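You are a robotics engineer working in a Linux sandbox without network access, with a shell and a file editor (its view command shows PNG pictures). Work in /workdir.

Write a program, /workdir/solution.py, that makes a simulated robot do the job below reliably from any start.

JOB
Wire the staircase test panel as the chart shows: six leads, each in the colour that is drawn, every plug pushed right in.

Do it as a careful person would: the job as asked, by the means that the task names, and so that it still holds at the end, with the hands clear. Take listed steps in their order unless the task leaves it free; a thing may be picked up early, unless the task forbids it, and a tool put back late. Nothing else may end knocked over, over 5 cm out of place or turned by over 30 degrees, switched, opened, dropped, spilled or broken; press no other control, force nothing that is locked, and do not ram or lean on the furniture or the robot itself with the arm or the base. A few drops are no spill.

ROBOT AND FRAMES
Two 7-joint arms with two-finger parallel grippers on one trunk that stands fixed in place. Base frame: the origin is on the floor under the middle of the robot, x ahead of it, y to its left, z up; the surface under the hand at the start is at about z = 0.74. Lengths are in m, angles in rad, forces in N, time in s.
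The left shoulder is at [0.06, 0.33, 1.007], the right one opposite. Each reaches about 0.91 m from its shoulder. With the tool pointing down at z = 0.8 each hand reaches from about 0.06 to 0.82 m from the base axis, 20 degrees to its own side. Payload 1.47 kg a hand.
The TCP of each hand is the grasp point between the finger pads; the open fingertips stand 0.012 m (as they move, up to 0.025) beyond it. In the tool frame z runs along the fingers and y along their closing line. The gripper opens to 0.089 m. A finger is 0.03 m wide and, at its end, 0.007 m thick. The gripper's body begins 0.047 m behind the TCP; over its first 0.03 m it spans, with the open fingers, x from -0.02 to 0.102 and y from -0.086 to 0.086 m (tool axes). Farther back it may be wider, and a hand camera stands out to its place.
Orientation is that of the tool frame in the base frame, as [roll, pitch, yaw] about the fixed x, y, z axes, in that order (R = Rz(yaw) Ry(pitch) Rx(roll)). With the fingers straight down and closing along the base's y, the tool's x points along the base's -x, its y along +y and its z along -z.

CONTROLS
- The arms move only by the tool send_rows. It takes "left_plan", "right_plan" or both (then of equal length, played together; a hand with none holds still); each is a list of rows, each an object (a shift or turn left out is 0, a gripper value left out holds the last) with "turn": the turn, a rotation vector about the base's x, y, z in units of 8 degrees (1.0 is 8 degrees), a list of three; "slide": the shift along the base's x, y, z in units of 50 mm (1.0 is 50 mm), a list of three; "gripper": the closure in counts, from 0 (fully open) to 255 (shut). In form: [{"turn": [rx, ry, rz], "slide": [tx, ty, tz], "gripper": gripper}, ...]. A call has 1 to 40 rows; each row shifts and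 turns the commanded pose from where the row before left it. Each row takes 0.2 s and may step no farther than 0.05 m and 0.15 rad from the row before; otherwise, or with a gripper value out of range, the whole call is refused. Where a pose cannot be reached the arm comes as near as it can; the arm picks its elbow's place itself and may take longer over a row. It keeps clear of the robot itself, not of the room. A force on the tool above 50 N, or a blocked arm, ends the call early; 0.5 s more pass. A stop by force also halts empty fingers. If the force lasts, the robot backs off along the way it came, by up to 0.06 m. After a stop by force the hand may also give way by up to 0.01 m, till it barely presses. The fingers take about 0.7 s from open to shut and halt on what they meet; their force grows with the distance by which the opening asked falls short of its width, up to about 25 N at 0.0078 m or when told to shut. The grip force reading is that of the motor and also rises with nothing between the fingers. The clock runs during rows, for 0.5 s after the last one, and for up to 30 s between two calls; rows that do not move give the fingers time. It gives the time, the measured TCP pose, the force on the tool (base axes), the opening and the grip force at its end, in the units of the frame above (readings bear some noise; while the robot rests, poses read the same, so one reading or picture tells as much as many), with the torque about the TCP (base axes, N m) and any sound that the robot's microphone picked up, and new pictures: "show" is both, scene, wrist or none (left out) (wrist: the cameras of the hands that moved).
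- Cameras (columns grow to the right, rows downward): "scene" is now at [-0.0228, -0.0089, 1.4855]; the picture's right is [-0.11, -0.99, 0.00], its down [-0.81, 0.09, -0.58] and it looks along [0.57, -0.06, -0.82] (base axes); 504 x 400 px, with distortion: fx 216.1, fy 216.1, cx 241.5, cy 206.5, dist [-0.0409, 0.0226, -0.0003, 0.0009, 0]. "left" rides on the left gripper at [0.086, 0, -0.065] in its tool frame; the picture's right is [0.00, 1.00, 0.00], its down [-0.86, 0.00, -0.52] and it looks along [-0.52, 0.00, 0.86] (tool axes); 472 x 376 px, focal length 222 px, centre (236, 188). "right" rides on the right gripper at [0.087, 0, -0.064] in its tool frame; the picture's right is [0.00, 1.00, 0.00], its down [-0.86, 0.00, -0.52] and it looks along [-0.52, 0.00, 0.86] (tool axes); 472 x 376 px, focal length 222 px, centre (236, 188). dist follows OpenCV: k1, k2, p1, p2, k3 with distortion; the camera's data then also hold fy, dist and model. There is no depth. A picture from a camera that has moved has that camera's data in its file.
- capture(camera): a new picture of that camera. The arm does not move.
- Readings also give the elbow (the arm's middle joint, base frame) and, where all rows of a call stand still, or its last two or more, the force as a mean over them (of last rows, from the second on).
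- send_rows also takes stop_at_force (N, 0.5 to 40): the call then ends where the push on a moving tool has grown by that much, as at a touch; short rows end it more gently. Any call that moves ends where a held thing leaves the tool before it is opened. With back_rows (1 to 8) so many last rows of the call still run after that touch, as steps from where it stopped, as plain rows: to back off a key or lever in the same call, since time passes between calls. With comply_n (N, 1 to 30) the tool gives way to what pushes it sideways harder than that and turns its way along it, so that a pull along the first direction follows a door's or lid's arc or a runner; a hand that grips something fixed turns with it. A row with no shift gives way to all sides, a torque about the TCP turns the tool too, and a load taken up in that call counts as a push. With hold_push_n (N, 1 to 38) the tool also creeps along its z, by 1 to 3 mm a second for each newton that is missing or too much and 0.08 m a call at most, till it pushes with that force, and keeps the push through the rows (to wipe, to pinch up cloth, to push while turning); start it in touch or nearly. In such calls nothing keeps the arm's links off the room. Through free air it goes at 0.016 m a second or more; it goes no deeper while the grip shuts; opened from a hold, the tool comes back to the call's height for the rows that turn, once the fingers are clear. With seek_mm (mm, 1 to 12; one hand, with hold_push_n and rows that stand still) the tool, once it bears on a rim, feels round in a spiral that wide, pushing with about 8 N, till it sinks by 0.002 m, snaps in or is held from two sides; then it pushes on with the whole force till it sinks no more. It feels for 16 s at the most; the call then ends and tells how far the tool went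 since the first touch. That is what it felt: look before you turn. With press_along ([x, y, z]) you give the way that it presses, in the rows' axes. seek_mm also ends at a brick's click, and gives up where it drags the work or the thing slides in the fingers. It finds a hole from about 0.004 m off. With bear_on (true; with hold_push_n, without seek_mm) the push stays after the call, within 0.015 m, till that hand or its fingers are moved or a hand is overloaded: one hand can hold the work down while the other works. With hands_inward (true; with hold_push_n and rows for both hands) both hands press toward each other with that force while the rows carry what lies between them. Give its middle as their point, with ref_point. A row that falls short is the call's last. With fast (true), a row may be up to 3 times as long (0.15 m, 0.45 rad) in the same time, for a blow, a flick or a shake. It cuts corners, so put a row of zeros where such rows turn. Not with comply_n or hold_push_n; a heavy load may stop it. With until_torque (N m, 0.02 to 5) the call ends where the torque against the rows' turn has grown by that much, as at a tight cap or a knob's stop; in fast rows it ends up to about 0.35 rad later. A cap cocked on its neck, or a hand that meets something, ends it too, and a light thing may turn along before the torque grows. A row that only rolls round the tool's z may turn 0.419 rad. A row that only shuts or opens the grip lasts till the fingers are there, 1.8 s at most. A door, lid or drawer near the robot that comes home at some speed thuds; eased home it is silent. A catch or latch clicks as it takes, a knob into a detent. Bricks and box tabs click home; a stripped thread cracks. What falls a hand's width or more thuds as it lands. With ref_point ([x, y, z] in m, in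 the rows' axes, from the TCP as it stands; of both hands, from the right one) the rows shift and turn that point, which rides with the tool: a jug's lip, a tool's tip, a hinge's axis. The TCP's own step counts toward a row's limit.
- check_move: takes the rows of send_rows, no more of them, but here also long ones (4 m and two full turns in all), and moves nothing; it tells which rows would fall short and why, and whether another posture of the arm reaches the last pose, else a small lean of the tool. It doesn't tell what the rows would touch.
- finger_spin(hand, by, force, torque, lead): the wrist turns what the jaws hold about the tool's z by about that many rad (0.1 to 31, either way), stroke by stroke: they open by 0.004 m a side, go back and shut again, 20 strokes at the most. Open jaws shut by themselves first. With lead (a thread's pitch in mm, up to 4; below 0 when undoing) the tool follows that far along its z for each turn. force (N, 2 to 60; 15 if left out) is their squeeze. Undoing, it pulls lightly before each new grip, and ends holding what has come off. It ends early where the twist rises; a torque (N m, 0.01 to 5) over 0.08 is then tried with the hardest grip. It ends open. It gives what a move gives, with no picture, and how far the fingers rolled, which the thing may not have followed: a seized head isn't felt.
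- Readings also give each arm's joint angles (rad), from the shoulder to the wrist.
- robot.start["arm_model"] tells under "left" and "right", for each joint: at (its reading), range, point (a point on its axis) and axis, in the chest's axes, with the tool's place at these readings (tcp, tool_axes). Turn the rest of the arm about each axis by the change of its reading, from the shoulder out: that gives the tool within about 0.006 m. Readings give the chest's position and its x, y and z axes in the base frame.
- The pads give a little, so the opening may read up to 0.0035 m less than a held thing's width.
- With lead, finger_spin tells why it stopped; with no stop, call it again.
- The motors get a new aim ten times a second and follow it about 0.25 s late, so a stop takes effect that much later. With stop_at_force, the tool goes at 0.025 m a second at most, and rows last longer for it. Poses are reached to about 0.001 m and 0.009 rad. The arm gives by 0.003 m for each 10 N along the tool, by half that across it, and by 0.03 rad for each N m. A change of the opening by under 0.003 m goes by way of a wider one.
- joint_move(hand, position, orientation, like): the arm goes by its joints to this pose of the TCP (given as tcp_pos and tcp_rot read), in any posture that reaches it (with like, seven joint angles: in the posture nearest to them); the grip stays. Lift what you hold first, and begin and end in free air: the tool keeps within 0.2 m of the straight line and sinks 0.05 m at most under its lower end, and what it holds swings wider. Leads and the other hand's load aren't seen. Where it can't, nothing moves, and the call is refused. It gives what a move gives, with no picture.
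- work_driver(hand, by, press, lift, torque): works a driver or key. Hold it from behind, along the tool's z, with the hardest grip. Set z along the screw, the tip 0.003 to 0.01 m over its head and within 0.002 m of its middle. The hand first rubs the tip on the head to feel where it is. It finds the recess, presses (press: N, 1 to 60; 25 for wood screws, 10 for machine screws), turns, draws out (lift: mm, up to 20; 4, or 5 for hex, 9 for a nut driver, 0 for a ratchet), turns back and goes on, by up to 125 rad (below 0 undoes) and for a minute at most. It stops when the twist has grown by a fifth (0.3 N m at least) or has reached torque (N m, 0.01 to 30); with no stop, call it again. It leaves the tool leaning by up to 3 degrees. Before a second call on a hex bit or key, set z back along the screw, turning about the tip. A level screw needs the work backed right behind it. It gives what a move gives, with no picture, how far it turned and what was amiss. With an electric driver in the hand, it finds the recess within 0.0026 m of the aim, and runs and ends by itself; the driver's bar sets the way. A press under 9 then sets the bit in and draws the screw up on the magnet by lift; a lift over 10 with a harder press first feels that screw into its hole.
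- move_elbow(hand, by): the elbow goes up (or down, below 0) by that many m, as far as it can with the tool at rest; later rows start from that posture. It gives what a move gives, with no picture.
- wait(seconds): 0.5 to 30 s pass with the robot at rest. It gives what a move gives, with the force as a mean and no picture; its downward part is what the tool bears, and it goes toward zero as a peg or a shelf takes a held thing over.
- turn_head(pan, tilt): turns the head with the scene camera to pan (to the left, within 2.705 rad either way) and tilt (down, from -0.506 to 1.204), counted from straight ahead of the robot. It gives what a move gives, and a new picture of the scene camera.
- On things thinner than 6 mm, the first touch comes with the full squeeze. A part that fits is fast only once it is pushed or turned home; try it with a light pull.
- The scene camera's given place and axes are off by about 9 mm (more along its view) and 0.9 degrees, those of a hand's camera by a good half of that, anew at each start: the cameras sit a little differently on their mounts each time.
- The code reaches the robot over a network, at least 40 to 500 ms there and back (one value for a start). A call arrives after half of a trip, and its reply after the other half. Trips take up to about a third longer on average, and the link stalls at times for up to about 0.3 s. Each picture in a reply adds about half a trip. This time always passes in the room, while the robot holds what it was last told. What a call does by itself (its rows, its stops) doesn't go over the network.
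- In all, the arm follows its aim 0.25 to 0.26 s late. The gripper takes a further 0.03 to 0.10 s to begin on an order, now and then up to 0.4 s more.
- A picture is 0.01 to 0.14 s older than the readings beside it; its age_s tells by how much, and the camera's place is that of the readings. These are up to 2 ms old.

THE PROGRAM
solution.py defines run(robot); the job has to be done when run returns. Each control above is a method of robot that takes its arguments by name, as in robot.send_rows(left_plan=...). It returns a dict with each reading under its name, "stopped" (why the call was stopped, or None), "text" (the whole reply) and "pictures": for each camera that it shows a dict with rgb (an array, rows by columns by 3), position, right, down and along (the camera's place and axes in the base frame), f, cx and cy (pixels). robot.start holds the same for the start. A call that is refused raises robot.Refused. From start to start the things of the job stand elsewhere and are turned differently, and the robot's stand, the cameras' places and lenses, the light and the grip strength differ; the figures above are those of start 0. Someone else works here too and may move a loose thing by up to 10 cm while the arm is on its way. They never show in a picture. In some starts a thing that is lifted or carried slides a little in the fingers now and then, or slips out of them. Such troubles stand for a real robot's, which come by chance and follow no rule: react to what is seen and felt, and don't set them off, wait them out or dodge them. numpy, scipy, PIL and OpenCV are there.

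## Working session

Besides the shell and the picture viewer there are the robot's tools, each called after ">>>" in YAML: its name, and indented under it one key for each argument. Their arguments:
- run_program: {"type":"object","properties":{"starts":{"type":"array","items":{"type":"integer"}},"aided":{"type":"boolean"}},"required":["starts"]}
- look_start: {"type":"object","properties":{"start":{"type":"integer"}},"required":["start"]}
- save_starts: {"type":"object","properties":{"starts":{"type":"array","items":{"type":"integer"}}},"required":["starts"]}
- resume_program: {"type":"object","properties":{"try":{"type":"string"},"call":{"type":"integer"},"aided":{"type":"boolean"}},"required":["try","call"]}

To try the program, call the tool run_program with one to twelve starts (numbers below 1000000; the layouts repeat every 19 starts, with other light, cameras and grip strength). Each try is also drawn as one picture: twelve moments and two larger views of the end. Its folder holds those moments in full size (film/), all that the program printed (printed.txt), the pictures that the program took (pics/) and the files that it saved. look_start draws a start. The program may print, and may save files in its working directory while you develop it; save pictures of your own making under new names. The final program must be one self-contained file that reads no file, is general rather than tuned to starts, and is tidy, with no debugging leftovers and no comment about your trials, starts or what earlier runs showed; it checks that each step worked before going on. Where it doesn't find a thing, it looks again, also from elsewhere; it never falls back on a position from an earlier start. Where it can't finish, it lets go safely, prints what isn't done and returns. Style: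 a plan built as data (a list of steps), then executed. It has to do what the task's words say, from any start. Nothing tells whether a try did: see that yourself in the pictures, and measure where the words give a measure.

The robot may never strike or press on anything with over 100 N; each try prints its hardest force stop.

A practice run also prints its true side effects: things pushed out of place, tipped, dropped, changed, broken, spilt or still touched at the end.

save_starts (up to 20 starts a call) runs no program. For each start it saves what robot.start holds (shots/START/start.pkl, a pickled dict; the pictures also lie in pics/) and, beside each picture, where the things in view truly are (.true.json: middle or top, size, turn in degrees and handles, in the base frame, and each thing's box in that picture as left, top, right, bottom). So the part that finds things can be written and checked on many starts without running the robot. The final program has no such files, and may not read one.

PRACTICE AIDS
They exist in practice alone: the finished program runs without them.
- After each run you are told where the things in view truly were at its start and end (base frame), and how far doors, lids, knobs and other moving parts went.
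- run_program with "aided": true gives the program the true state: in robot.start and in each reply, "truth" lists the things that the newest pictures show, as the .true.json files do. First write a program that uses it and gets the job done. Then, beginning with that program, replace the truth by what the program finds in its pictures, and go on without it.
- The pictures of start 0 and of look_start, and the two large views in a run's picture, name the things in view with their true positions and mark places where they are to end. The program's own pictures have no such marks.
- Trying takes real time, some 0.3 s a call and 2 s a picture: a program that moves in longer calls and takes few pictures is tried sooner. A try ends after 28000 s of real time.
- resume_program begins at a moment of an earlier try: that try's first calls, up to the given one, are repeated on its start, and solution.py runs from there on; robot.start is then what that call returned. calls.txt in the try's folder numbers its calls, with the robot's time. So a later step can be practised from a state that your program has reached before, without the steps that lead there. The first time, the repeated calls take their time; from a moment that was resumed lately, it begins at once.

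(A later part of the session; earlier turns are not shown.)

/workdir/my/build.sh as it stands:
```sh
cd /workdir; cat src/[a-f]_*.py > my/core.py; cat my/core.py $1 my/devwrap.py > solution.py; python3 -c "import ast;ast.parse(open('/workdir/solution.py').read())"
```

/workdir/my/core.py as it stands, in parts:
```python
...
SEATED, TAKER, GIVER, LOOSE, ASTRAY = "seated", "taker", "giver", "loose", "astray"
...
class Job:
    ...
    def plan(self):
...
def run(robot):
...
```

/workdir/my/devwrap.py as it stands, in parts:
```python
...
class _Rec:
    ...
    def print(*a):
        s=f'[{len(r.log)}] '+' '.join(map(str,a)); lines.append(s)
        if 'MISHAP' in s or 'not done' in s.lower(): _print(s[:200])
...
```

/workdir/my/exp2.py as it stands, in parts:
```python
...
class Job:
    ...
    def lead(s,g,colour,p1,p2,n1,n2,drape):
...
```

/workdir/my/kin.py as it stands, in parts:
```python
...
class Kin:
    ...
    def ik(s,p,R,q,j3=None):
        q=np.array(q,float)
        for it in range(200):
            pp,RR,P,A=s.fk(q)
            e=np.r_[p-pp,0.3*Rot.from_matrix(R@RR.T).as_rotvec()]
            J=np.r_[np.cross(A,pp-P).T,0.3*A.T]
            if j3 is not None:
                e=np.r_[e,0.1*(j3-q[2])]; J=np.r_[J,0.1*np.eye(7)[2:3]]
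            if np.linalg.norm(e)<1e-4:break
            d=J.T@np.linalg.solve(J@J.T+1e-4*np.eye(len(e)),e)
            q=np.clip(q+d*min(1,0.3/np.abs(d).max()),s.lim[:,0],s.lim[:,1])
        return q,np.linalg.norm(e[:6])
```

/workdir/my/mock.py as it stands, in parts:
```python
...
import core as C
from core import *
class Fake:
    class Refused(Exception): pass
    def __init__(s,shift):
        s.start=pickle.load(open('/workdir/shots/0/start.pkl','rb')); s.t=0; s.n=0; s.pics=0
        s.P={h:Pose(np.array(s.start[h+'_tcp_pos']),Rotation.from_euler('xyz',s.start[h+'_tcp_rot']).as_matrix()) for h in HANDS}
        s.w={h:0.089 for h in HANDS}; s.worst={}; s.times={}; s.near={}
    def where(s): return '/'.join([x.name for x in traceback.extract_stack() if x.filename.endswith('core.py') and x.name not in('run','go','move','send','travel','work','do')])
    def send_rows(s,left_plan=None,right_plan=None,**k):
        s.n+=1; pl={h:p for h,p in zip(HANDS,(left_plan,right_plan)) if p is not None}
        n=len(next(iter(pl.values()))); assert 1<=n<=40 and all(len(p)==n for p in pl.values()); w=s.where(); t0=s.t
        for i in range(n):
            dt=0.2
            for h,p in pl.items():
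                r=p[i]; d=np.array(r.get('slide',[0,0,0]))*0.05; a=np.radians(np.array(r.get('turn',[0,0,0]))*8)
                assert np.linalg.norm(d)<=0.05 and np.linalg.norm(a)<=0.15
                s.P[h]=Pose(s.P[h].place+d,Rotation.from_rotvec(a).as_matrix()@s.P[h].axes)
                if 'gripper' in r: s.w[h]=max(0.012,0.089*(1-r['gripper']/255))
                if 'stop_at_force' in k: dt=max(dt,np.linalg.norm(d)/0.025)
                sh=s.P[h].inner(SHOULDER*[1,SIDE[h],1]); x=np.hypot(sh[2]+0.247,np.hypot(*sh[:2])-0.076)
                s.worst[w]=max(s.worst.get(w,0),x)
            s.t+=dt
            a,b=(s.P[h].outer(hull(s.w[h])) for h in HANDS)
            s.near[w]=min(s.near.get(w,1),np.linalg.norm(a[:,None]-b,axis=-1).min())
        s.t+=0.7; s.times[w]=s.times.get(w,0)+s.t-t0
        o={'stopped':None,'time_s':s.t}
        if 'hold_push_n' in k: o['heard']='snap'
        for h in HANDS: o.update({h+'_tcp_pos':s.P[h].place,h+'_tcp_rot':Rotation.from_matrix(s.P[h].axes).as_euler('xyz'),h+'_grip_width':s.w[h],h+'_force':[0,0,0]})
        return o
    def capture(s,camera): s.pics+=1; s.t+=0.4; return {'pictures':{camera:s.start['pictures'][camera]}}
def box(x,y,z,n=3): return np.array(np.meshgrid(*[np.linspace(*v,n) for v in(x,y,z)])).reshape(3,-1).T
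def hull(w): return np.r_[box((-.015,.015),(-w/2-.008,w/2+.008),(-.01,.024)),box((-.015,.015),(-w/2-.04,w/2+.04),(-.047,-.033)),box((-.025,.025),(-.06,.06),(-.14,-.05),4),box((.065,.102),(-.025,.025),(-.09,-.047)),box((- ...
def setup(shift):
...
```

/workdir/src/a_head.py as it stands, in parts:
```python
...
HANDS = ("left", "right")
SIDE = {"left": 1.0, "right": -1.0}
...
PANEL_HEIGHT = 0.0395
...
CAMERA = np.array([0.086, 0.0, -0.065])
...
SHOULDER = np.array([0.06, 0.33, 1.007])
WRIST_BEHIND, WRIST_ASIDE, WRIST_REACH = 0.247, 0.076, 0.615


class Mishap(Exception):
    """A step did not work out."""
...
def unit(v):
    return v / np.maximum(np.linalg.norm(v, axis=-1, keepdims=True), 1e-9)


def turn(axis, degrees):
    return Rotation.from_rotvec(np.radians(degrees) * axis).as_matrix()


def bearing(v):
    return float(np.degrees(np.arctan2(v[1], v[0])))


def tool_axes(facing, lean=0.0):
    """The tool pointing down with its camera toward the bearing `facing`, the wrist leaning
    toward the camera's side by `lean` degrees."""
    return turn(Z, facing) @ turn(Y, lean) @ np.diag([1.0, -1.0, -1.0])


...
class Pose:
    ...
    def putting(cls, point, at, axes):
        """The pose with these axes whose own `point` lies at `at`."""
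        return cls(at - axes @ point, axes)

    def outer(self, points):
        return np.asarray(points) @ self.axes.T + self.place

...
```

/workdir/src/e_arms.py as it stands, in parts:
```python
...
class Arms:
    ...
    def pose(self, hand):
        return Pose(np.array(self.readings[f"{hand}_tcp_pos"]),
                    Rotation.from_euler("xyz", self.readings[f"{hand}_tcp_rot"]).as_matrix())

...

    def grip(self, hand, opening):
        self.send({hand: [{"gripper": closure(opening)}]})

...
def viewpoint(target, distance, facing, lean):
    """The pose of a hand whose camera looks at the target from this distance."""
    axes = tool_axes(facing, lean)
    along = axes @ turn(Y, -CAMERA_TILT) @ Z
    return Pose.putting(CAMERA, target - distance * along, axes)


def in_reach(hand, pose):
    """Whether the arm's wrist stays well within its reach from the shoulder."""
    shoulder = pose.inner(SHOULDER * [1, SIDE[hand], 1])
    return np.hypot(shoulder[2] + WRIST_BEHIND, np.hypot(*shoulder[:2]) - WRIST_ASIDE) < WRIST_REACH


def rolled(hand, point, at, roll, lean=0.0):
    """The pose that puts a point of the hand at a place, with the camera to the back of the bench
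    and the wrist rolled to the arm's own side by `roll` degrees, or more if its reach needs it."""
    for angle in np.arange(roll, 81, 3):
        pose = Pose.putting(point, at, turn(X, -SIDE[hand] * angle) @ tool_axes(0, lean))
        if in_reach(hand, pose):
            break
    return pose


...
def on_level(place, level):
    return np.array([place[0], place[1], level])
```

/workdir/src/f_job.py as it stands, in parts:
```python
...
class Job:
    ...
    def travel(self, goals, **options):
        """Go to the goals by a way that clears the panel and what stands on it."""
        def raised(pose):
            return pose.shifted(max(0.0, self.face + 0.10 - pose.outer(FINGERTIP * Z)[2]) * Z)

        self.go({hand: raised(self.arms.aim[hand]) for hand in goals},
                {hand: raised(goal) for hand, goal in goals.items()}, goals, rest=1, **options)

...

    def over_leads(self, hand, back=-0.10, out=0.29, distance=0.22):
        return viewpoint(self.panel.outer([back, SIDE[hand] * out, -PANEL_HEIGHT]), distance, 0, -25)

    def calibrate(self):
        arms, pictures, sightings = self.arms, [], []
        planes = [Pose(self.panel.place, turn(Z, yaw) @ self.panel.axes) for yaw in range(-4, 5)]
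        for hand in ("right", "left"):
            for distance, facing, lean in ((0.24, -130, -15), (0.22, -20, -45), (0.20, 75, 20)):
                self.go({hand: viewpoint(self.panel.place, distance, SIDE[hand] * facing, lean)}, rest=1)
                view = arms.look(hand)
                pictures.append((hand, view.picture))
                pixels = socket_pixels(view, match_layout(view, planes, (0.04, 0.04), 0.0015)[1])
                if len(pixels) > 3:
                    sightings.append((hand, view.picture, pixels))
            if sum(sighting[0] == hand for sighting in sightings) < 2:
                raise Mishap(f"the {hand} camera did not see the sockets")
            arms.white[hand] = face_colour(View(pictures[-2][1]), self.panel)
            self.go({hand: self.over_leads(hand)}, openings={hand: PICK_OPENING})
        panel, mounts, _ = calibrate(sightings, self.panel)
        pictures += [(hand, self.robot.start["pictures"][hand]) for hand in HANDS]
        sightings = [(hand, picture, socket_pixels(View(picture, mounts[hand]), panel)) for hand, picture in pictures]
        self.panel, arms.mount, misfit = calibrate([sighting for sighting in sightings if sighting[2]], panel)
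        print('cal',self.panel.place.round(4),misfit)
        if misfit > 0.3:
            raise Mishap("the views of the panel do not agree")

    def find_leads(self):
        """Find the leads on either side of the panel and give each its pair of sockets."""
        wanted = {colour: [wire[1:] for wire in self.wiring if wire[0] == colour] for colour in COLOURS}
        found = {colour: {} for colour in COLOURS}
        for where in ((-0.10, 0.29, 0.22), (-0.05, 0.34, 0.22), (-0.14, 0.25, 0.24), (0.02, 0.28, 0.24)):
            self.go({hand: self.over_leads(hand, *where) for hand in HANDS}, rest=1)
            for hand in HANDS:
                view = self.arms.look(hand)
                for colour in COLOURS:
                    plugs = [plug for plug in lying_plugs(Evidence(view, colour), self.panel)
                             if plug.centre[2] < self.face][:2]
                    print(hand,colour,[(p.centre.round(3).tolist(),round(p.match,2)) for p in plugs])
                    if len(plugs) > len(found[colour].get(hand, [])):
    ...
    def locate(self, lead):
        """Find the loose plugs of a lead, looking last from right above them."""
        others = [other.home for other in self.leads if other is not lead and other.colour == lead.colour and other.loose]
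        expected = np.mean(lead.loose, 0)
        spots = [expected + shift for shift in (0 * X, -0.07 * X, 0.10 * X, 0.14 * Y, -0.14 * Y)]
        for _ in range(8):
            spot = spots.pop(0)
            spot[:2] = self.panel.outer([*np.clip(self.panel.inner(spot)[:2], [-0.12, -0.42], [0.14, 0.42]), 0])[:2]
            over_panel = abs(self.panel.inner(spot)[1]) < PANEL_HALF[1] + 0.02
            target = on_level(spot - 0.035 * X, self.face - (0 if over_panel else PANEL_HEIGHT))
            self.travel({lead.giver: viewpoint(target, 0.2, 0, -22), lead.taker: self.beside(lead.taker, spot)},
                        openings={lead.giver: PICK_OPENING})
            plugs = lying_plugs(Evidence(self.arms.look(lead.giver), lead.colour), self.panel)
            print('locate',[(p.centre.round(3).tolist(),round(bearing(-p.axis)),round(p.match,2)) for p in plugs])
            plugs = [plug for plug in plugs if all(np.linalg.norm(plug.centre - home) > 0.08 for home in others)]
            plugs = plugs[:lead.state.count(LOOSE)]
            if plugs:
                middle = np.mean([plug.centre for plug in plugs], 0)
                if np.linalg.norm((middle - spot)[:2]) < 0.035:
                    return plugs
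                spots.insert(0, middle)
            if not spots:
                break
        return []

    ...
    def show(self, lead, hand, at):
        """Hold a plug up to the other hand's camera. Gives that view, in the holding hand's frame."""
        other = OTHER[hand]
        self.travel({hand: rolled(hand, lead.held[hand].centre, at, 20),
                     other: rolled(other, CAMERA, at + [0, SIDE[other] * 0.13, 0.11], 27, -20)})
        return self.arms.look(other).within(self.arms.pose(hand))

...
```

```bash
cd /workdir && python3 - <<'E'
p='my/mock.py'; s=open(p).read()
s=s.replace("from core import *\n","from core import *\nfrom kin import Kin\n")
s=s.replace("s.near={}\n","s.near={}\n        s.K={h:Kin(s.start,h) for h in HANDS}; s.q={h:np.array(s.start[h+'_joint angles']) for h in HANDS}; s.Q={h:[] for h in HANDS}; s.jm=0\n",1)
s=s.replace("                if 'gripper' in r:","                s.q[h],e=s.K[h].ik(s.P[h].place,s.P[h].axes,s.q[h]); s.Q[h].append((w,s.q[h],e,s.swivel(h)[0],s.n))\n                if 'gripper' in r:")
s=s.replace("""        o={'stopped':None,'time_s':s.t}
""","""        return s.reply(k)
    def swivel(s,h):
        p,R,P,A=s.K[h].fk(s.q[h]); S=SHOULDER*[1,SIDE[h],1]; W=p-0.247*R[:,2]; E=P[3]
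        u=unit(W-S); up=unit(Z-u*u[2]); sd=np.cross(up,u)
        return -SIDE[h]*np.degrees(np.arctan2((E-S)@sd,(E-S)@up)),E
    def joint_move(s,hand,position,orientation,like):
        s.jm+=1; s.t+=3; s.P[hand]=Pose(np.array(position),Rotation.from_euler('xyz',orientation).as_matrix())
        q=np.array(like,float)
        for _ in range(8): q,e=s.K[hand].ik(s.P[hand].place,s.P[hand].axes,q+0.3*(np.array(like)-q))
        s.q[hand]=q; return s.reply({})
    def reply(s,k):
        o={'stopped':None,'time_s':s.t}
""")
s=s.replace("h+'_force':[0,0,0]","h+'_force':[0,0,0],h+'_joint angles':s.q[h].tolist(),h+'_elbow':s.swivel(h)[1].tolist()")
s+="""    for h in HANDS:
        Q=np.array([x[1] for x in r.Q[h]]); sw=np.array([x[3] for x in r.Q[h]]); j=Q[:,5].argmin()
        print(' ',h,'resets',r.jm,'max|q|',np.abs(Q).max(0).round(1),'min j6',Q[j,5].round(2),r.Q[h][j][0],r.Q[h][j][4],'swivel',sw.min().round(),sw.max().round(),'short',{x[0] for x in r.Q[h] if x[2]>0.002})
        print('   ',[int(x) for x in sw[::len(sw)//30]], {w:round(min(x[1][5] for x in r.Q[h] if x[0]==w),2) for w in {x[0] for x in r.Q[h] if x[1][5]<0.5}})
"""
open(p,'w').write(s)

p='src/f_job.py'; s=open(p).read()
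s=s.replace("((0.24, -130, -15), (0.22, -20, -45), (0.20, 75, 20))","((0.24, -130, -15), (0.22, -55, -35), (0.20, 75, 20))")
s=s.replace('''    def over_leads(self, hand, back=-0.10, out=0.29, distance=0.22):
        return viewpoint(self.panel.outer([back, SIDE[hand] * out, -PANEL_HEIGHT]), distance, 0, -25)
''','''    def over_leads(self, hand, back=-0.045, out=0.29):
        return overhead(self.panel.outer([back, SIDE[hand] * out, -PANEL_HEIGHT]))
''')
s=s.replace("((-0.10, 0.29, 0.22), (-0.05, 0.34, 0.22), (-0.14, 0.25, 0.24), (0.02, 0.28, 0.24))","((-0.045, 0.29), (0.0, 0.34), (-0.09, 0.25), (0.07, 0.28))")
s=s.replace('''            target = on_level(spot - 0.035 * X, self.face - (0 if over_panel else PANEL_HEIGHT))
            self.travel({lead.giver: viewpoint(target, 0.2, 0, -22), lead''','''            target = on_level(spot, self.face - (0 if over_panel else PANEL_HEIGHT))
            self.travel({lead.giver: overhead(target), lead''')
s=s.replace("at + [0, SIDE[other] * 0.13, 0.11], 27, -20)","at + [0.035, SIDE[other] * 0.13, 0.10], 30, -5)")
open(p,'w').write(s)
p='src/e_arms.py'; s=open(p).read()
s=s.replace('''def in_reach(''','''def overhead(place):
    """The pose of an upright hand whose camera has a place in the free part of its picture."""
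    return Pose.putting(CAMERA, place + [0.045, 0.0, 0.20], tool_axes(0, -4))


def in_reach(''')
open(p,'w').write(s)
E
sh my/build.sh; python3 my/mock.py 2>&1 | sed 's/np.float64//g'
```

```text
[('the yellow lead from UP 1 to DOWN 1', 'left'), ('the yellow lead from DOWN 2 to UP 2', 'right'), ('the red lead from FUSE OUT to DOWN C', 'left'), ('the red lead from FUSE IN to L', 'right'), ('the black lead from N to LAMP N', 'right'), ('the blue lead from UP C to LAMP L', 'left')]
(0, 0) 450 208 57 {'pick/locate': (0.616)}
{'read_chart': 2, 'calibrate': 25, 'find_leads': 1, 'pick/locate': 37, 'pick': 34, 'pick/grip': 11, 'hand_over/show': 23, 'hand_over': 68, 'hand_over/grip': 22, 'insert/carry': 21, 'insert/show': 29, 'insert': 71, 'insert/grip': 11, 'insert/withdraw': 72}
{'pick': 37, 'pick/grip': 41, 'hand_over/show': 32, 'hand_over': 6, 'hand_over/grip': 6, 'insert/show': 34, 'insert': 44}
  left resets 0 max|q| [3.1 2.  2.1 2.7 1.6 1.8 3. ] min j6 0.13 calibrate 7 swivel -120.0 41.0 short {'hand_over', 'insert/grip', 'pick/locate', 'insert/withdraw', 'insert/show', 'insert', 'hand_over/show', 'hand_over/grip', 'insert/carry'}
    [-14, 9, -25, -60, 6, 26, 1, 34, 40, 35, -28, -82, -77, -108, -68, -95, -82, -93, -71, -75, -67, -65, -92, -78, -81, -73, -63, -111, -62, -61, -62] {'hand_over': (0.27), 'pick': (0.48), 'insert/show': (0.35), 'hand_over/grip': (0.27), 'pick/grip': (0.48), 'calibrate': (0.13)}
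  right resets 0 max|q| [3.1 1.9 2.1 2.8 1.6 2.  3.1] min j6 0.04 hand_over 182 swivel -120.0 22.0 short {'hand_over', 'hand_over/grip'}
    [-24, -10, -14, 1, -7, 10, -1, 21, -41, -61, -29, -74, -18, -67, -75, -70, -79, -60, -103, -88, -83, -90, -74, -97, -64, -101, -67, -64, -84, -83, -84, -66] {'hand_over': (0.04), 'pick/locate': (0.14), 'hand_over/show': (0.47), 'hand_over/grip': (0.04), 'calibrate': (0.2)}
(-0.05, 0) 449 208 57 {}
{'pick': 37, 'pick/grip': 41, 'hand_over/show': 32, 'hand_over': 6, 'hand_over/grip': 6, 'insert/show': 34, 'insert': 49}
  left resets 0 max|q| [3.1 2.  2.1 2.9 1.6 1.7 3.1] min j6 0.03 calibrate 7 swivel -116.0 32.0 short {'hand_over', 'insert/grip', 'pick/locate', 'insert/withdraw', 'hand_over/show', 'insert', 'hand_over/grip', 'insert/carry'}
    [-15, 0, -15, -49, -1, 4, -2, 17, 17, 15, 5, 32, -39, -75, -36, -69, -80, -89, -63, -77, -59, -61, -87, -73, -85, -71, -64, -116, -55, -44] {'hand_over': (0.25), 'pick': (0.43), 'insert/show': (0.37), 'insert': (0.47), 'hand_over/grip': (0.25), 'pick/grip': (0.43), 'calibrate': (0.03)}
  right resets 0 max|q| [2.8 1.7 3.1 2.9 1.9 1.9 2.3] min j6 0.2 calibrate 3 swivel -105.0 36.0 short set()
    [-25, -12, -14, 0, -2, 2, -8, 6, -33, -50, -20, -62, 1, 15, 0, -36, -35, -27, -86, -61, -48, -54, -41, -65, -27, -75, -15, 25, 13, 11, 12] {'hand_over': (0.42), 'pick': (0.48), 'insert/show': (0.49), 'pick/locate': (0.47), 'hand_over/show': (0.4), 'hand_over/grip': (0.42), 'pick/grip': (0.48), 'calibrate': (0.2)}
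(0.1, 0.05) 451 208 57 {'pick/locate': (0.618), 'insert/withdraw': (0.625)}
{'pick': 37, 'pick/grip': 41, 'hand_over/show': 32, 'hand_over': 6, 'hand_over/grip': 6, 'insert/show': 34, 'insert': 38}
  left resets 0 max|q| [3.1 2.  2.3 2.5 1.7 1.8 2.5] min j6 0.4 calibrate 7 swivel -122.0 47.0 short {'insert', 'insert/grip'}
    [-12, 21, 17, -26, 9, 18, 9, 22, 26, 28, 19, 47, 11, -38, 10, 12, 2, 26, 30, 34, 23, 43, 40, 41, 35, 0, -79, -83, -91, -84, -98] {'calibrate': (0.4)}
  right resets 0 max|q| [3.1 1.8 2.4 2.4 1.5 1.8 2.8] min j6 0.28 hand_over 17 swivel -114.0 34.0 short {'hand_over', 'pick/locate', 'insert/withdraw', 'hand_over/show', 'insert', 'hand_over/grip'}
    [-21, 9, 12, -32, -22, -19, -29, -34, -28, 25, 18, -17, -46, -88, -71, -86, -82, -72, -109, -82, -78, -84, -95, -76, -76, -87, -80, -79, -73, -85, -70] {'hand_over': (0.28), 'calibrate': (0.42), 'hand_over/grip': (0.28), 'pick/locate': (0.34)}
```

```bash
cd /workdir && cat > my/t7.py <<'E'
from mock import *
def setsw(r,h,target):
    K=r.K[h]
    for _ in range(400):
        e=target-r.swivel(h)[0]
        if abs(e)<1.5: break
        q=r.q[h]; pp,RR,P,A=K.fk(q); J=np.r_[np.cross(A,pp-P).T,A.T]; n=np.linalg.svd(J)[2][-1]
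        s0=r.swivel(h)[0]; r.q[h]=q+0.01*n; d=r.swivel(h)[0]-s0
        r.q[h],_=K.ik(r.P[h].place,r.P[h].axes,q+0.04*n*np.sign(d*e))
mode=sys.argv[1]
for shift in [(0,0),(-.05,0),(.1,.05)]:
    r,_=setup(shift); C.print=lambda *a:0
    def cp(j):
        for h in HANDS:
            s=r.swivel(h)[0]
            if mode=='A' and not -20<s<55: setsw(r,h,0); r.jm+=1
            if mode=='B' and not 0<s<60: setsw(r,h,30); r.jm+=1
    C._checkpoint=cp; C.run(r); print(shift,r.jm)
    for h in HANDS:
        Q=np.array([x[1] for x in r.Q[h]]); sw=np.array([x[3] for x in r.Q[h]]); j=Q[:,5].argmin()
        print(' ',h,'max|q|',np.abs(Q).max(0).round(1),'swivel',sw.min().round(),sw.max().round(),'short',{x[0] for x in r.Q[h] if x[2]>0.002},{w:round(min(x[1][5] for x in r.Q[h] if x[0]==w),2) for w in {x[0] for x in r.Q[h] if x[1][5]<0.4}})
E
cd my; (python3 t7.py A > a.txt & python3 t7.py B > b.txt; wait); cat a.txt b.txt | sed 's/np.float64//g'
```

```text
Still running in the background as job /tmp/bash_jobs.1000/9ddf538c004f (pid 1936).
```

```bash
kill -- -$(cat /tmp/bash_jobs.1000/9ddf538c004f/pid); cd /workdir/my; cat a.txt b.txt; export OMP_NUM_THREADS=1 OPENBLAS_NUM_THREADS=1; time timeout 100 python3 -u t7.py A | sed 's/np.float64//g'
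```

```text
(0, 0) 10
  left max|q| [1.7 1.5 2.  2.8 1.4 1.4 2.4] swivel -86.0 32.0 short set() {'hand_over/grip': np.float64(0.38), 'hand_over': np.float64(0.38), 'calibrate': np.float64(0.13)}
  right max|q| [2.8 1.1 3.1 2.8 1.9 1.9 2.6] swivel -65.0 64.0 short set() {'calibrate': np.float64(0.2)}
(-0.05, 0) 5
  left max|q| [1.9 1.4 2.7 2.9 1.8 1.6 2.4] swivel -76.0 49.0 short set() {'hand_over/grip': np.float64(0.15), 'hand_over': np.float64(0.15), 'insert/show': np.float64(0.38), 'calibrate': np.float64(0.03)}
  right max|q| [1.4 0.9 1.3 3.  1.7 1.8 2.6] swivel -38.0 18.0 short set() {'pick/locate': np.float64(0.26), 'hand_over/grip': np.float64(0.2), 'hand_over': np.float64(0.2), 'calibrate': np.float64(0.2)}
(0.1, 0.05) 37
  left max|q| [3.1 1.5 3.1 2.5 1.4 1.8 2.7] swivel -98.0 46.0 short {'insert', 'hand_over/show', 'pick/locate', 'hand_over/grip', 'insert/carry', 'insert/grip', 'insert/show', 'hand_over', 'insert/withdraw'} {'calibrate': np.float64(0.4)}
  right max|q| [3.1 1.5 3.1 2.4 1.3 1.7 2.8] swivel -98.0 34.0 short {'insert', 'hand_over/show', 'pick/locate', 'hand_over/grip', 'hand_over', 'insert/withdraw'} {'pick/locate': np.float64(0.35), 'hand_over/grip': np.float64(0.29), 'hand_over': np.float64(0.27)}
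(0, 0) 10
  left max|q| [1.7 1.5 2.  2.8 1.4 1.4 2.4] swivel -86.0 32.0 short set() {'hand_over': (0.38), 'calibrate': (0.13), 'hand_over/grip': (0.38)}
  right max|q| [2.8 1.1 3.1 2.8 1.9 1.9 2.6] swivel -65.0 64.0 short set() {'calibrate': (0.2)}
(-0.05, 0) 5
  left max|q| [1.9 1.4 2.7 2.9 1.8 1.6 2.4] swivel -76.0 49.0 short set() {'hand_over': (0.15), 'calibrate': (0.03), 'insert/show': (0.38), 'hand_over/grip': (0.15)}
  right max|q| [1.4 0.9 1.3 3.  1.7 1.8 2.6] swivel -38.0 18.0 short set() {'pick/locate': (0.26), 'hand_over': (0.2), 'calibrate': (0.2), 'hand_over/grip': (0.2)}
real	1m40.013s
user	1m39.736s
sys	0m0.156s
```

```bash
cd /workdir/my; export OMP_NUM_THREADS=1 OPENBLAS_NUM_THREADS=1; sed -i 's/for it in range(200)/for it in range(15)/' kin.py; cat > t7.py <<'E'
from mock import *
like=np.array(eval(sys.argv[1])); lo,hi=eval(sys.argv[2])
for shift in [(0,0),(-.05,0),(.1,.05),(.05,.05)]:
    r,_=setup(shift); C.print=lambda *a:0; got=[]
    def cp(j):
        for h in HANDS:
            s=r.swivel(h)[0]
            if not lo<s<hi and not any(h in l.held for l in j.leads):
                r.joint_move(h,r.P[h].place,Rotation.from_matrix(r.P[h].axes).as_euler('xyz'),like*np.array([SIDE[h],1]*4)[:7]); got.append((int(s),int(r.swivel(h)[0])))
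    C._checkpoint=cp; C.run(r); print(shift,r.jm,got[:12])
    for h in HANDS:
        r.Q[h]=[x for x in r.Q[h] if x[0] not in('calibrate','read_chart','find_leads')]
        Q=np.array([x[1] for x in r.Q[h]]); sw=np.array([x[3] for x in r.Q[h]]); j=Q[:,5].argmin()
        print(' ',h,'max|q|',np.abs(Q).max(0).round(1),'swivel',sw.min().round(),sw.max().round(),'short',{x[0] for x in r.Q[h] if x[2]>0.002},{w:round(min(x[1][5] for x in r.Q[h] if x[0]==w),2) for w in {x[0] for x in r.Q[h] if x[1][5]<0.4}})
E
(timeout 200 python3 -u t7.py [1.5,0.6,-1.5,2,0.9,1.2,0] 10,65 > a.txt & timeout 200 python3 -u t7.py [1.5,0.8,-1.5,2,1.1,1.2,0] 25,70 > b.txt; wait); cat a.txt b.txt | sed 's/np.float64//g'
```

```text
(0, 0) 23 [(-25, 48), (-13, -45), (-35, -39), (-30, -28), (-18, -19), (-93, -83), (-73, -83), (-50, -54), (-29, -41), (3, 10), (-32, -31), (-19, -10)]
  left max|q| [3.1 1.4 2.9 2.7 1.9 1.9 2.3] swivel -77.0 79.0 short {'pick/locate', 'insert/withdraw', 'insert/grip', 'insert'} {}
  right max|q| [2.3 1.6 2.5 2.8 1.2 1.8 2.3] swivel -96.0 35.0 short set() {'pick/locate': (0.06), 'hand_over/grip': (-0.01), 'hand_over': (-0.01)}
(-0.05, 0) 25 [(-15, 52), (-13, -49), (-32, -36), (9, 23), (-33, -32), (-20, -20), (80, 49), (-101, -84), (-74, -85), (-51, -56), (-21, -33), (1, 14)]
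  left max|q| [3.1 1.7 3.1 2.8 2.  2.  2.4] swivel -4.0 92.0 short set() {}
  right max|q| [2.5 1.7 2.7 2.9 1.4 1.9 2.1] swivel -104.0 -10.0 short set() {'pick/locate': (-0.04), 'hand_over/grip': (-0.13), 'hand_over': (-0.13)}
(0.1, 0.05) 23 [(-29, -50), (-49, -19), (-39, -38), (2, 26), (-36, -43), (-88, -82), (-73, -79), (-50, -54), (-46, -56), (-48, -51), (4, 16), (-40, -41)]
  left max|q| [3.1 1.3 2.2 2.5 1.8 1.7 2.4] swivel -76.0 67.0 short {'insert/grip', 'insert'} {}
  right max|q| [2.7 1.4 2.1 2.5 1.1 1.6 2.3] swivel -88.0 17.0 short set() {'pick/locate': (0.29), 'hand_over/grip': (0.22), 'hand_over': (0.22)}
(0.05, 0.05) 26 [(-22, 42), (-17, -39), (-38, -44), (4, 9), (-33, -30), (-28, -37), (-91, -82), (68, 46), (-68, -79), (-49, -52), (-39, -51), (-4, -16)]
  left max|q| [3.1 1.3 2.6 2.6 2.  1.8 2.3] swivel -54.0 73.0 short {'insert'} {}
  right max|q| [2.  1.5 2.3 2.6 1.1 1.7 2.4] swivel -92.0 -12.0 short set() {'pick/locate': (0.18), 'hand_over/grip': (0.1), 'hand_over': (0.1)}
(0, 0) 26 [(-25, 54), (-13, -51), (-43, -49), (13, 22), (-42, -36), (-27, -31), (73, 57), (-98, -89), (-82, -88), (-57, -62), (-37, -50), (3, 10)]
  left max|q| [2.8 1.4 2.7 2.7 1.9 1.9 2.3] swivel -19.0 81.0 short set() {}
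  right max|q| [2.2 1.6 2.4 2.8 1.3 1.8 2.4] swivel -100.0 -12.0 short set() {'hand_over': (-0.02), 'pick/locate': (0.06), 'hand_over/grip': (-0.02)}
(-0.05, 0) 25 [(-15, 58), (-13, -55), (-38, -45), (13, 26), (-43, -37), (-26, -27), (82, 55), (-104, -90), (-81, -90), (-58, -64), (-28, -43), (1, 15)]
  left max|q| [2.9 1.7 3.1 2.8 2.  2.  2.4] swivel 1.0 94.0 short set() {}
  right max|q| [2.4 1.8 2.6 2.9 1.4 1.9 2.4] swivel -108.0 -15.0 short set() {'hand_over': (-0.13), 'pick/locate': (-0.05), 'hand_over/grip': (-0.13)}
(0.1, 0.05) 24 [(14, 48), (11, -45), (-53, -58), (13, -17), (-47, -44), (3, 30), (-41, -48), (-94, -88), (-82, -85), (-57, -62), (-53, -63), (23, 25)]
  left max|q| [2.3 1.3 2.1 2.5 1.8 1.7 2.4] swivel -15.0 70.0 short set() {}
  right max|q| [1.8 1.5 2.  2.5 1.2 1.6 2.5] swivel -95.0 -29.0 short set() {'hand_over': (0.23), 'pick/locate': (0.31), 'hand_over/grip': (0.23)}
(0.05, 0.05) 25 [(-22, 50), (-17, -46), (-47, -53), (6, 10), (-44, -38), (-35, -43), (-96, -88), (70, 53), (-79, -85), (-56, -61), (-46, -58), (-6, -14)]
  left max|q| [2.5 1.3 2.5 2.6 2.1 1.8 2.2] swivel -6.0 73.0 short set() {}
  right max|q| [2.  1.6 2.2 2.6 1.2 1.7 2.5] swivel -97.0 -23.0 short set() {'hand_over': (0.1), 'pick/locate': (0.18), 'hand_over/grip': (0.1)}
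```

```bash
cd /workdir/my; export OMP_NUM_THREADS=1 OPENBLAS_NUM_THREADS=1; sed -i 's/like\*np.array(\[SIDE\[h\],1\]\*4)\[:7\]/like/' t7.py
(timeout 200 python3 -u t7.py [1.5,0.6,-1.5,2,0.9,1.2,0] 10,65 > a.txt & timeout 200 python3 -u t7.py [1.1,0.5,-1.0,2,0.7,1.2,0] 10,60 > b.txt; wait); cat a.txt b.txt | sed 's/np.float64//g'
```

```text
(0, 0) 16 [(-25, 48), (-13, 37), (0, 42), (-12, -30), (3, 10), (71, 44), (9, 46), (74, 45), (-11, -31), (-5, 24), (-40, 40), (-14, -26)]
  left max|q| [3.1 1.4 2.9 2.7 1.9 1.9 2.3] swivel -77.0 79.0 short {'insert/grip', 'insert', 'pick/locate', 'insert/withdraw'} {}
  right max|q| [2.9 1.2 2.6 2.8 2.1 1.9 2.3] swivel -29.0 72.0 short set() {}
(-0.05, 0) 14 [(-15, 52), (-13, 39), (9, 23), (80, 49), (0, -23), (83, 32), (1, 14), (71, 34), (0, -24), (66, 30), (-1, -3), (90, 32)]
  left max|q| [3.1 1.7 3.1 2.8 2.  2.  2.4] swivel -4.0 92.0 short set() {}
  right max|q| [2.8 1.7 3.1 2.9 2.  2.2 2.5] swivel -21.0 91.0 short set() {}
(0.1, 0.05) 10 [(-29, 36), (-49, -19), (2, 26), (-25, -9), (4, 16), (7, 19), (-22, 20), (-70, 48), (-16, -26), (0, 19)]
  left max|q| [3.1 1.3 2.2 2.5 1.8 1.7 2.4] swivel -76.0 67.0 short {'insert/grip', 'insert'} {}
  right max|q| [2.7 1.1 2.3 2.4 1.9 1.7 2.4] swivel -30.0 56.0 short set() {}
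(0.05, 0.05) 16 [(-22, 42), (-17, 37), (4, 9), (-18, 44), (-22, -34), (68, 46), (-18, 14), (-4, -16), (67, 44), (-22, -35), (0, 3), (2, 43)]
  left max|q| [3.1 1.3 2.6 2.6 2.  1.8 2.3] swivel -54.0 73.0 short {'insert'} {}
  right max|q| [3.  1.1 2.5 2.6 2.  1.7 2.1] swivel -34.0 53.0 short set() {}
(0, 0) 26 [(-25, -12), (-13, -21), (0, 0), (-65, -35), (0, 2), (0, 0), (-88, -40), (-34, -37), (-70, 36), (-3, -9), (-96, -36), (-2, -20)]
  left max|q| [3.1 1.6 2.1 2.8 1.6 1.7 2. ] swivel -96.0 37.0 short {'insert/grip', 'insert', 'insert/withdraw', 'insert/show'} {'insert/show': (0.4), 'hand_over/grip': (0.32), 'hand_over': (0.32)}
  right max|q| [2.9 1.5 2.9 2.8 1.8 1.7 2.3] swivel -89.0 32.0 short set() {}
(-0.05, 0) 31 [(-15, -12), (-13, -23), (-6, -9), (-69, -41), (-22, -15), (2, -12), (-1, -1), (-19, -8), (-90, -40), (-35, -44), (-66, 32), (-12, -23)]
  left max|q| [3.1 1.9 3.1 2.9 1.7 1.7 2.2] swivel -107.0 36.0 short {'insert/grip', 'insert', 'pick/locate', 'insert/withdraw', 'insert/show'} {'insert/show': (0.21), 'hand_over/grip': (0.12), 'hand_over': (0.12)}
  right max|q| [3.  1.5 2.2 3.  1.8 1.8 1.9] swivel -93.0 22.0 short set() {}
(0.1, 0.05) 15 [(-29, 21), (-49, 7), (1, 15), (9, 4), (-34, 16), (3, 9), (-62, 19), (6, 10), (-12, 16), (-66, 19), (-17, -21), (-70, 28)]
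  left max|q| [3.1 1.3 2.4 2.5 1.6 1.7 2.2] swivel -76.0 58.0 short {'insert/grip', 'insert'} {}
  right max|q| [2.7 1.1 2.4 2.5 1.7 1.7 2.4] swivel -66.0 50.0 short set() {}
(0.05, 0.05) 23 [(-22, -12), (-17, -16), (-62, -24), (0, 8), (-17, 24), (-80, 18), (-11, -24), (-71, 36), (6, 10), (-85, -31), (0, -6), (4, 6)]
  left max|q| [3.1 1.4 2.5 2.7 1.6 1.7 1.8] swivel -86.0 40.0 short {'insert/grip', 'insert', 'insert/withdraw', 'insert/show'} {}
  right max|q| [3.1 1.4 2.7 2.6 1.7 1.6 2.3] swivel -85.0 39.0 short set() {}
```

```bash
cd /workdir; export OMP_NUM_THREADS=1 OPENBLAS_NUM_THREADS=1; python3 - <<'E'
p='src/e_arms.py'; s=open(p).read()
s=s.replace('''    def grip(self, hand, opening):''','''    def ease(self, hand):
        """Rows let the elbow wander. Bring it back up and a little inward, where the wrist is well
        bent and no joint is near its end."""
        goal, angles = self.aim[hand], np.array(self.readings[f"{hand}_joint angles"])
        if abs(swivel(hand, goal, self.readings[f"{hand}_elbow"]) - EASY_SWIVEL) < EASY_SPAN and angles[5] > 0:
            return
        model = self.robot.start["arm_model"][hand]
        chest = Pose(np.array(self.readings["chest position"]), np.array(self.readings["chest axes"]).T)

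        def misfit(angles):
            link, joints = chest, []
            for point, axis, change in zip(model["point"], model["axis"], angles - model["at"]):
                joints.append(link.outer(point))
                link = Pose.putting(point, joints[-1], link.axes @ turn(unit(axis), np.degrees(change)))
            twist = Rotation.from_matrix(link.axes @ np.transpose(model["tool_axes"]) @ goal.axes.T).as_rotvec()
            return np.r_[3 * (link.outer(model["tcp"]) - goal.place), twist,
                         0.01 * (swivel(hand, goal, joints[3]) - EASY_SWIVEL)]

        try:
            self.readings = self.robot.joint_move(
                hand=hand, position=goal.place.tolist(), like=least_squares(misfit, EASY_ANGLES).x.tolist(),
                orientation=Rotation.from_matrix(goal.axes).as_euler("xyz").tolist())
        except self.robot.Refused:
            self.readings = self.robot.move_elbow(hand=hand, by=0.1)
        self.aim[hand] = self.pose(hand)

    def grip(self, hand, opening):''')
s=s.replace('''def rolled(''','''def swivel(hand, pose, elbow):
    """By how many degrees the elbow leans inward from above the line from shoulder to wrist."""
    shoulder = SHOULDER * [1, SIDE[hand], 1]
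    line = unit(pose.outer(-WRIST_BEHIND * Z) - shoulder)
    left = unit(np.cross(Z, line))
    return -SIDE[hand] * bearing([(elbow - shoulder) @ way for way in (np.cross(line, left), left)])


def rolled(''')
open(p,'w').write(s)
p='src/a_head.py'; s=open(p).read()
s=s.replace('''0.247, 0.076, 0.615
''','''0.247, 0.076, 0.615
EASY_SWIVEL, EASY_SPAN = 35.0, 22.0
EASY_ANGLES = (1.6, 0.7, -1.3, 1.9, 0.9, 1.2, 0.0)
''')
open(p,'w').write(s)
p='my/mock.py'; s=open(p).read()
s=s.replace("o={'stopped':None,'time_s':s.t}","o={'stopped':None,'time_s':s.t,'chest position':s.start['chest position'],'chest axes':s.start['chest axes']}")
s=s.replace("        s.q[hand]=q; return","        s.swing.append(round(max(np.linalg.norm(s.K[hand].fk(s.q[hand]+t*(q-s.q[hand]))[0]-s.P[hand].place) for t in(.25,.5,.75))*1e3)); s.q[hand]=q; return").replace("s.jm=0","s.jm=0; s.swing=[]")
open(p,'w').write(s)
E
sh my/build.sh; cd my; cat > t7.py <<'E'
from mock import *
C.EASY_SWIVEL,C.EASY_SPAN=eval(sys.argv[1])
for shift in [(0,0),(-.05,0),(.1,.05),(.05,.05)]:
    r,_=setup(shift); C.print=lambda *a:0
    def cp(j):
        for h in HANDS:
            if not any(h in l.held for l in j.leads): j.arms.ease(h)
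    C._checkpoint=cp; C.run(r); print(shift,r.jm,r.swing)
    for h in HANDS:
        r.Q[h]=[x for x in r.Q[h] if x[0] not in('calibrate','read_chart','find_leads')]
        Q=np.array([x[1] for x in r.Q[h]]); sw=np.array([x[3] for x in r.Q[h]]); j=Q[:,5].argmin()
        print(' ',h,'max|q|',np.abs(Q).max(0).round(1),'swivel',sw.min().round(),sw.max().round(),'short',{x[0] for x in r.Q[h] if x[2]>0.002},{w:round(min(x[1][5] for x in r.Q[h] if x[0]==w),2) for w in {x[0] for x in r.Q[h] if x[1][5]<0.4}},r.Q[h][sw.argmax()][0],r.Q[h][sw.argmin()][0],r.Q[h][Q[:,0].argmax()][0])
E
(timeout 200 python3 -u t7.py 35,22 > a.txt & timeout 200 python3 -u t7.py 28,25 > b.txt; wait); cat a.txt b.txt | sed 's/np.float64//g'
```

```text
(0, 0) 23 [119, 152, 29, 7, 40, 21, 125, 413, 4, 12, 97, 14, 14, 27, 135, 9, 18, 73, 7, 166, 8, 42, 23]
  left max|q| [3.1 1.8 3.  2.7 2.1 2.2 2.5] swivel -96.0 101.0 short {'insert', 'insert/show', 'insert/grip', 'insert/withdraw'} {'hand_over/grip': (0.28), 'hand_over': (0.28), 'insert/show': (0.35)} pick hand_over insert/show
  right max|q| [2.9 1.6 2.8 2.8 1.9 2.2 2.6] swivel -24.0 90.0 short set() {} insert/show hand_over insert
(-0.05, 0) 21 [166, 192, 23, 13, 22, 130, 309, 11, 13, 36, 33, 28, 132, 20, 25, 166, 53, 13, 7, 27, 45]
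  left max|q| [3.1 2.1 3.1 2.8 2.3 2.5 2.6] swivel -80.0 116.0 short {'insert/withdraw', 'insert/grip', 'insert/show', 'insert', 'pick/locate'} {} pick insert/grip insert/show
  right max|q| [2.8 1.9 3.1 2.9 2.  2.5 2.7] swivel -20.0 109.0 short set() {} insert/show insert pick/locate
(0.1, 0.05) 13 [9, 51, 13, 23, 23, 45, 19, 177, 81, 219, 75, 5, 11]
  left max|q| [3.1 1.4 2.3 2.5 1.8 1.9 2.4] swivel -76.0 79.0 short {'insert', 'insert/grip'} {} pick insert/grip insert
  right max|q| [2.5 1.2 2.3 2.4 2.  1.8 2.4] swivel -56.0 67.0 short set() {} pick hand_over insert
(0.05, 0.05) 21 [87, 105, 40, 7, 136, 18, 137, 421, 35, 95, 3, 104, 25, 147, 28, 6, 143, 130, 12, 64, 14]
  left max|q| [3.1 1.6 2.7 2.5 1.9 2.  2.5] swivel -86.0 89.0 short {'insert', 'insert/show', 'insert/grip', 'insert/withdraw'} {} pick hand_over insert/show
  right max|q| [3.1 1.2 2.7 2.6 1.9 1.9 2.5] swivel -32.0 74.0 short {'insert'} {} pick/locate insert insert
(0, 0) 18 [116, 146, 32, 35, 27, 121, 39, 39, 17, 33, 143, 8, 28, 73, 173, 13, 31, 22]
  left max|q| [3.1 1.7 3.  2.7 2.  2.1 2.5] swivel -77.0 96.0 short {'insert', 'insert/grip', 'insert/withdraw'} {} pick insert/grip insert/show
  right max|q| [2.9 1.5 3.  2.8 2.  2.1 2.5] swivel -21.0 83.0 short set() {} insert/show insert insert
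(-0.05, 0) 21 [162, 189, 186, 12, 28, 114, 319, 12, 18, 122, 36, 32, 116, 16, 25, 51, 111, 14, 6, 18, 41]
  left max|q| [3.1 1.9 3.1 2.8 2.1 2.4 2.5] swivel -105.0 110.0 short {'insert/grip', 'insert', 'insert/show', 'insert/withdraw'} {'hand_over': (0.13), 'hand_over/grip': (0.13), 'insert/show': (0.22)} pick hand_over insert/show
  right max|q| [2.9 1.9 3.1 3.  2.  2.4 2.6] swivel -18.0 104.0 short set() {} insert/show insert hand_over/show
(0.1, 0.05) 12 [178, 47, 18, 107, 26, 182, 72, 91, 229, 85, 5, 12]
  left max|q| [3.1 1.3 2.3 2.4 1.7 1.8 2.3] swivel -76.0 74.0 short {'insert', 'insert/grip'} {} pick insert/grip insert/show
  right max|q| [2.7 1.  2.4 2.4 1.9 1.7 2.4] swivel -56.0 56.0 short set() {} insert hand_over pick/locate
(0.05, 0.05) 16 [83, 98, 35, 10, 130, 23, 138, 30, 82, 9, 100, 148, 133, 20, 52, 14]
  left max|q| [3.1 1.5 2.7 2.5 1.9 1.9 2.4] swivel -79.0 85.0 short {'insert'} {} pick hand_over insert
  right max|q| [3.1 1.  2.7 2.6 1.8 1.7 2.4] swivel -32.0 60.0 short {'insert'} {} pick insert insert
```

```bash
cd /workdir/my; export OMP_NUM_THREADS=1 OPENBLAS_NUM_THREADS=1; python3 - <<'E'
s=open('kin.py').read()
s=s.replace("""            q=np.clip(q+d*""","""            hit=((q<=s.lim[:,0]+1e-6)&(d<0))|((q>=s.lim[:,1]-1e-6)&(d>0))
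            if hit.any():
                J=J*(~hit); d=J.T@np.linalg.solve(J@J.T+1e-4*np.eye(len(e)),e)
            q=np.clip(q+d*""")
open('kin.py','w').write(s)
s=open('mock.py').read()
s=s.replace("            a,b=(s.P[h].outer(hull","            if FAST: continue\n            a,b=(s.P[h].outer(hull").replace("class Fake:","FAST=__name__!='__main__'\nclass Fake:")
open('mock.py','w').write(s)
E
cat > t7.py <<'E'
from mock import *
C.EASY_SPAN=0
tr=C.Job.travel
for target in eval(sys.argv[1]):
  C.EASY_SWIVEL=target; R={'giver':[],'taker':[]}
  for shift in [(-.05,0),(0,.05),(.1,.05)]:
    r,_=setup(shift); C.print=lambda *a:0; marks=[]; cur=[None]
    def cp(j):
        l=j.plan()[0].lead
        if l.state==(LOOSE,LOOSE): cur[0]=l; marks.append([l,{h:len(r.Q[h]) for h in HANDS}])
    def travel(j,*a,**k):
        tr(j,*a,**k)
        if cur[0]:
            for h in HANDS: j.arms.ease(h)
            marks[-1].append({h:len(r.Q[h]) for h in HANDS}); cur[0]=None
    C.Job.travel=travel; C._checkpoint=cp; C.run(r); marks.append([None,{h:len(r.Q[h]) for h in HANDS}])
    for m,n in zip(marks,marks[1:]):
        for role in R:
            h=getattr(m[0],role); Q=r.Q[h][m[2][h]:n[1][h]]; q=np.array([x[1] for x in Q]); sw=np.array([x[3] for x in Q])
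            R[role].append((sw.min(),sw.max(),q[:,5].min(),np.abs(q[:,[0,2,4,6]]).max(),max(x[2] for x in Q)))
  for role,v in R.items():
    v=np.array(v); print(target,role,'swivel min',np.sort(v[:,0])[[0,4,9]].round(),'max',np.sort(v[:,1])[[9,13,17]].round(),'j6',np.sort(v[:,2])[:3].round(2),'q',np.sort(v[:,3])[-3:].round(2),'err',v[:,4].max().round(3))
E
(timeout 300 python3 -u t7.py [-30,0,30] > a.txt & timeout 300 python3 -u t7.py [-15,15,45] > b.txt; wait); cat a.txt b.txt | sort -k2,2 -k1,1n
```

```text
-30 giver swivel min [-95. -87. -80.] max [11. 19. 28.] j6 [0.37 0.42 0.44] q [2.79 2.94 3.05] err 0.0
-15 giver swivel min [-87. -78. -54.] max [21. 29. 50.] j6 [0.37 0.42 0.42] q [3.05 3.05 3.05] err 0.0
0 giver swivel min [-59. -17.  -4.] max [33. 39. 56.] j6 [0.42 0.42 0.42] q [3.05 3.05 3.05] err 0.0
15 giver swivel min [-63. -51. -15.] max [37. 40. 56.] j6 [0.42 0.43 0.43] q [3.05 3.05 3.05] err 0.0
30 giver swivel min [-95. -18.  -8.] max [45. 52. 57.] j6 [0.37 0.41 0.44] q [2.99 3.05 3.05] err 0.0
45 giver swivel min [-35. -18. -13.] max [54. 60. 68.] j6 [0.51 0.52 0.53] q [2.99 3.03 3.05] err 0.0
-30 taker swivel min [-95. -47. -37.] max [ 5. 16. 31.] j6 [-0.12 -0.09 -0.06] q [3.05 3.05 3.05] err 0.016
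-15 taker swivel min [-116.  -32.  -20.] max [ 4.  7. 35.] j6 [-0.06  0.01  0.09] q [3.05 3.21 3.38] err 0.146
0 taker swivel min [-61. -10.  -5.] max [ 8. 12. 27.] j6 [0.32 0.36 0.37] q [1.8  1.89 3.76] err 0.0
15 taker swivel min [-81. -38. -18.] max [30. 35. 45.] j6 [0.08 0.28 0.33] q [3.05 3.05 3.05] err 0.034
30 taker swivel min [-88. -28. -18.] max [40. 43. 52.] j6 [0.11 0.29 0.67] q [3.05 3.05 3.05] err 0.169
45 taker swivel min [-88. -13.  14.] max [53. 55. 62.] j6 [0.38 0.8  0.82] q [2.92 2.96 3.05] err 0.169
```

```bash
cd /workdir/my; export OMP_NUM_THREADS=1 OPENBLAS_NUM_THREADS=1; cat >> t7.py <<'E'
E
sed -e "s/^            R\[role\].append.*/&\n            if sw.min()<-40 or R[role][-1][4]>0.01 or R[role][-1][3]>3: print(shift,m[0],role,q[0].round(1),[(x[0][-8:],int(x[3]),int(x[1][0]*10)) for x,y in zip(Q,Q[1:]+[[0]*5]) if x[0]!=y[0] and 'grip' not in x[0]])/" t7.py > t7b.py; python3 t7b.py [40] | sed "s/'//g;s/, /,/g"
```

```text
(-0.05,0) the yellow lead from UP 1 to DOWN 1 giver [ 2.5  0.6 -1.9  2.5  0.7  0.9  0.1] [(pick,30,19),(ver/show,22,27),(and_over,3,29),(and_over,1,28),(k/locate,51,26),(pick,44,23),(rt/carry,29,18),(ert/show,23,20),(insert,23,17),(ver/show,27,19),(and_over,7,19),(and_over,-18,17),(ert/show,-6,13),(insert,-1,13)]
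(-0.05,0) the yellow lead from DOWN 2 to UP 2 taker [ 1.6  0.8 -0.9  1.4  1.1  0.9  0.5] [(ver/show,44,16),(and_over,45,14),(k/locate,46,15),(rt/carry,20,21),(ert/show,24,19),(insert,38,16),(withdraw,32,20),(ver/show,22,29),(and_over,-6,28),(ert/show,-58,30),(insert,-85,30),(withdraw,-43,30)]
(-0.05,0) the red lead from FUSE OUT to DOWN C giver [ 2.4  0.8 -2.1  2.7  0.8  1.  -0.3] [(pick,24,19),(ver/show,19,23),(and_over,1,26),(and_over,1,24),(k/locate,52,24),(pick,46,21),(rt/carry,36,20),(ert/show,35,23),(insert,21,19),(ver/show,42,23),(and_over,19,25),(and_over,20,25),(ert/show,42,25),(insert,30,22)]
(-0.05,0) the black lead from N to LAMP N taker [ 1.9  0.7 -1.2  1.9  1.3  1.   0.1] [(ver/show,48,18),(and_over,44,15),(k/locate,46,18),(rt/carry,37,26),(ert/show,35,26),(insert,35,21),(withdraw,42,27),(ver/show,39,30),(and_over,27,28),(ert/show,25,22),(insert,38,18),(withdraw,33,21)]
(-0.05,0) the blue lead from UP C to LAMP L giver [ 2.5  0.7 -2.   2.6  0.8  1.  -0.1] [(pick,25,19),(ver/show,20,25),(and_over,1,28),(and_over,1,26),(k/locate,55,25),(pick,49,22),(rt/carry,49,20),(ert/show,49,22),(insert,43,20),(ver/show,53,21),(and_over,31,22),(and_over,27,26),(ert/show,47,25),(insert,39,23)]
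(0,0.05) the yellow lead from DOWN 2 to UP 2 taker [ 1.6  0.8 -0.9  1.5  1.2  1.   0.3] [(ver/show,46,15),(and_over,45,13),(k/locate,45,14),(rt/carry,23,19),(ert/show,27,18),(insert,40,15),(withdraw,34,19),(ver/show,23,27),(and_over,-8,26),(ert/show,-34,30),(insert,-64,30),(withdraw,-55,30)]
(0,0.05) the red lead from FUSE OUT to DOWN C taker [ 1.8  0.7 -1.2  1.8  1.3  1.   0.1] [(ver/show,44,19),(and_over,42,16),(k/locate,44,19),(rt/carry,37,16),(ert/show,39,16),(insert,49,14),(withdraw,46,17),(ver/show,29,25),(and_over,1,22),(ert/show,-10,25),(insert,-24,30),(withdraw,-6,28)]
(0.1,0.05) the black lead from N to LAMP N taker [ 1.4  0.8 -1.   1.6  1.2  1.1  0. ] [(ver/show,46,13),(and_over,43,11),(k/locate,45,12),(rt/carry,24,19),(ert/show,23,17),(insert,39,14),(withdraw,31,20),(ver/show,26,25),(and_over,0,23),(ert/show,-22,30),(insert,-79,30),(withdraw,-73,30)]
40 giver swivel min [-29. -18. -10.] max [53. 59. 65.] j6 [0.51 0.53 0.6 ] q [3.05 3.05 3.05] err 0.0
40 taker swivel min [-88. -25. -18.] max [49. 51. 59.] j6 [0.47 0.58 0.74] q [3.05 3.05 3.05] err 0.169
```

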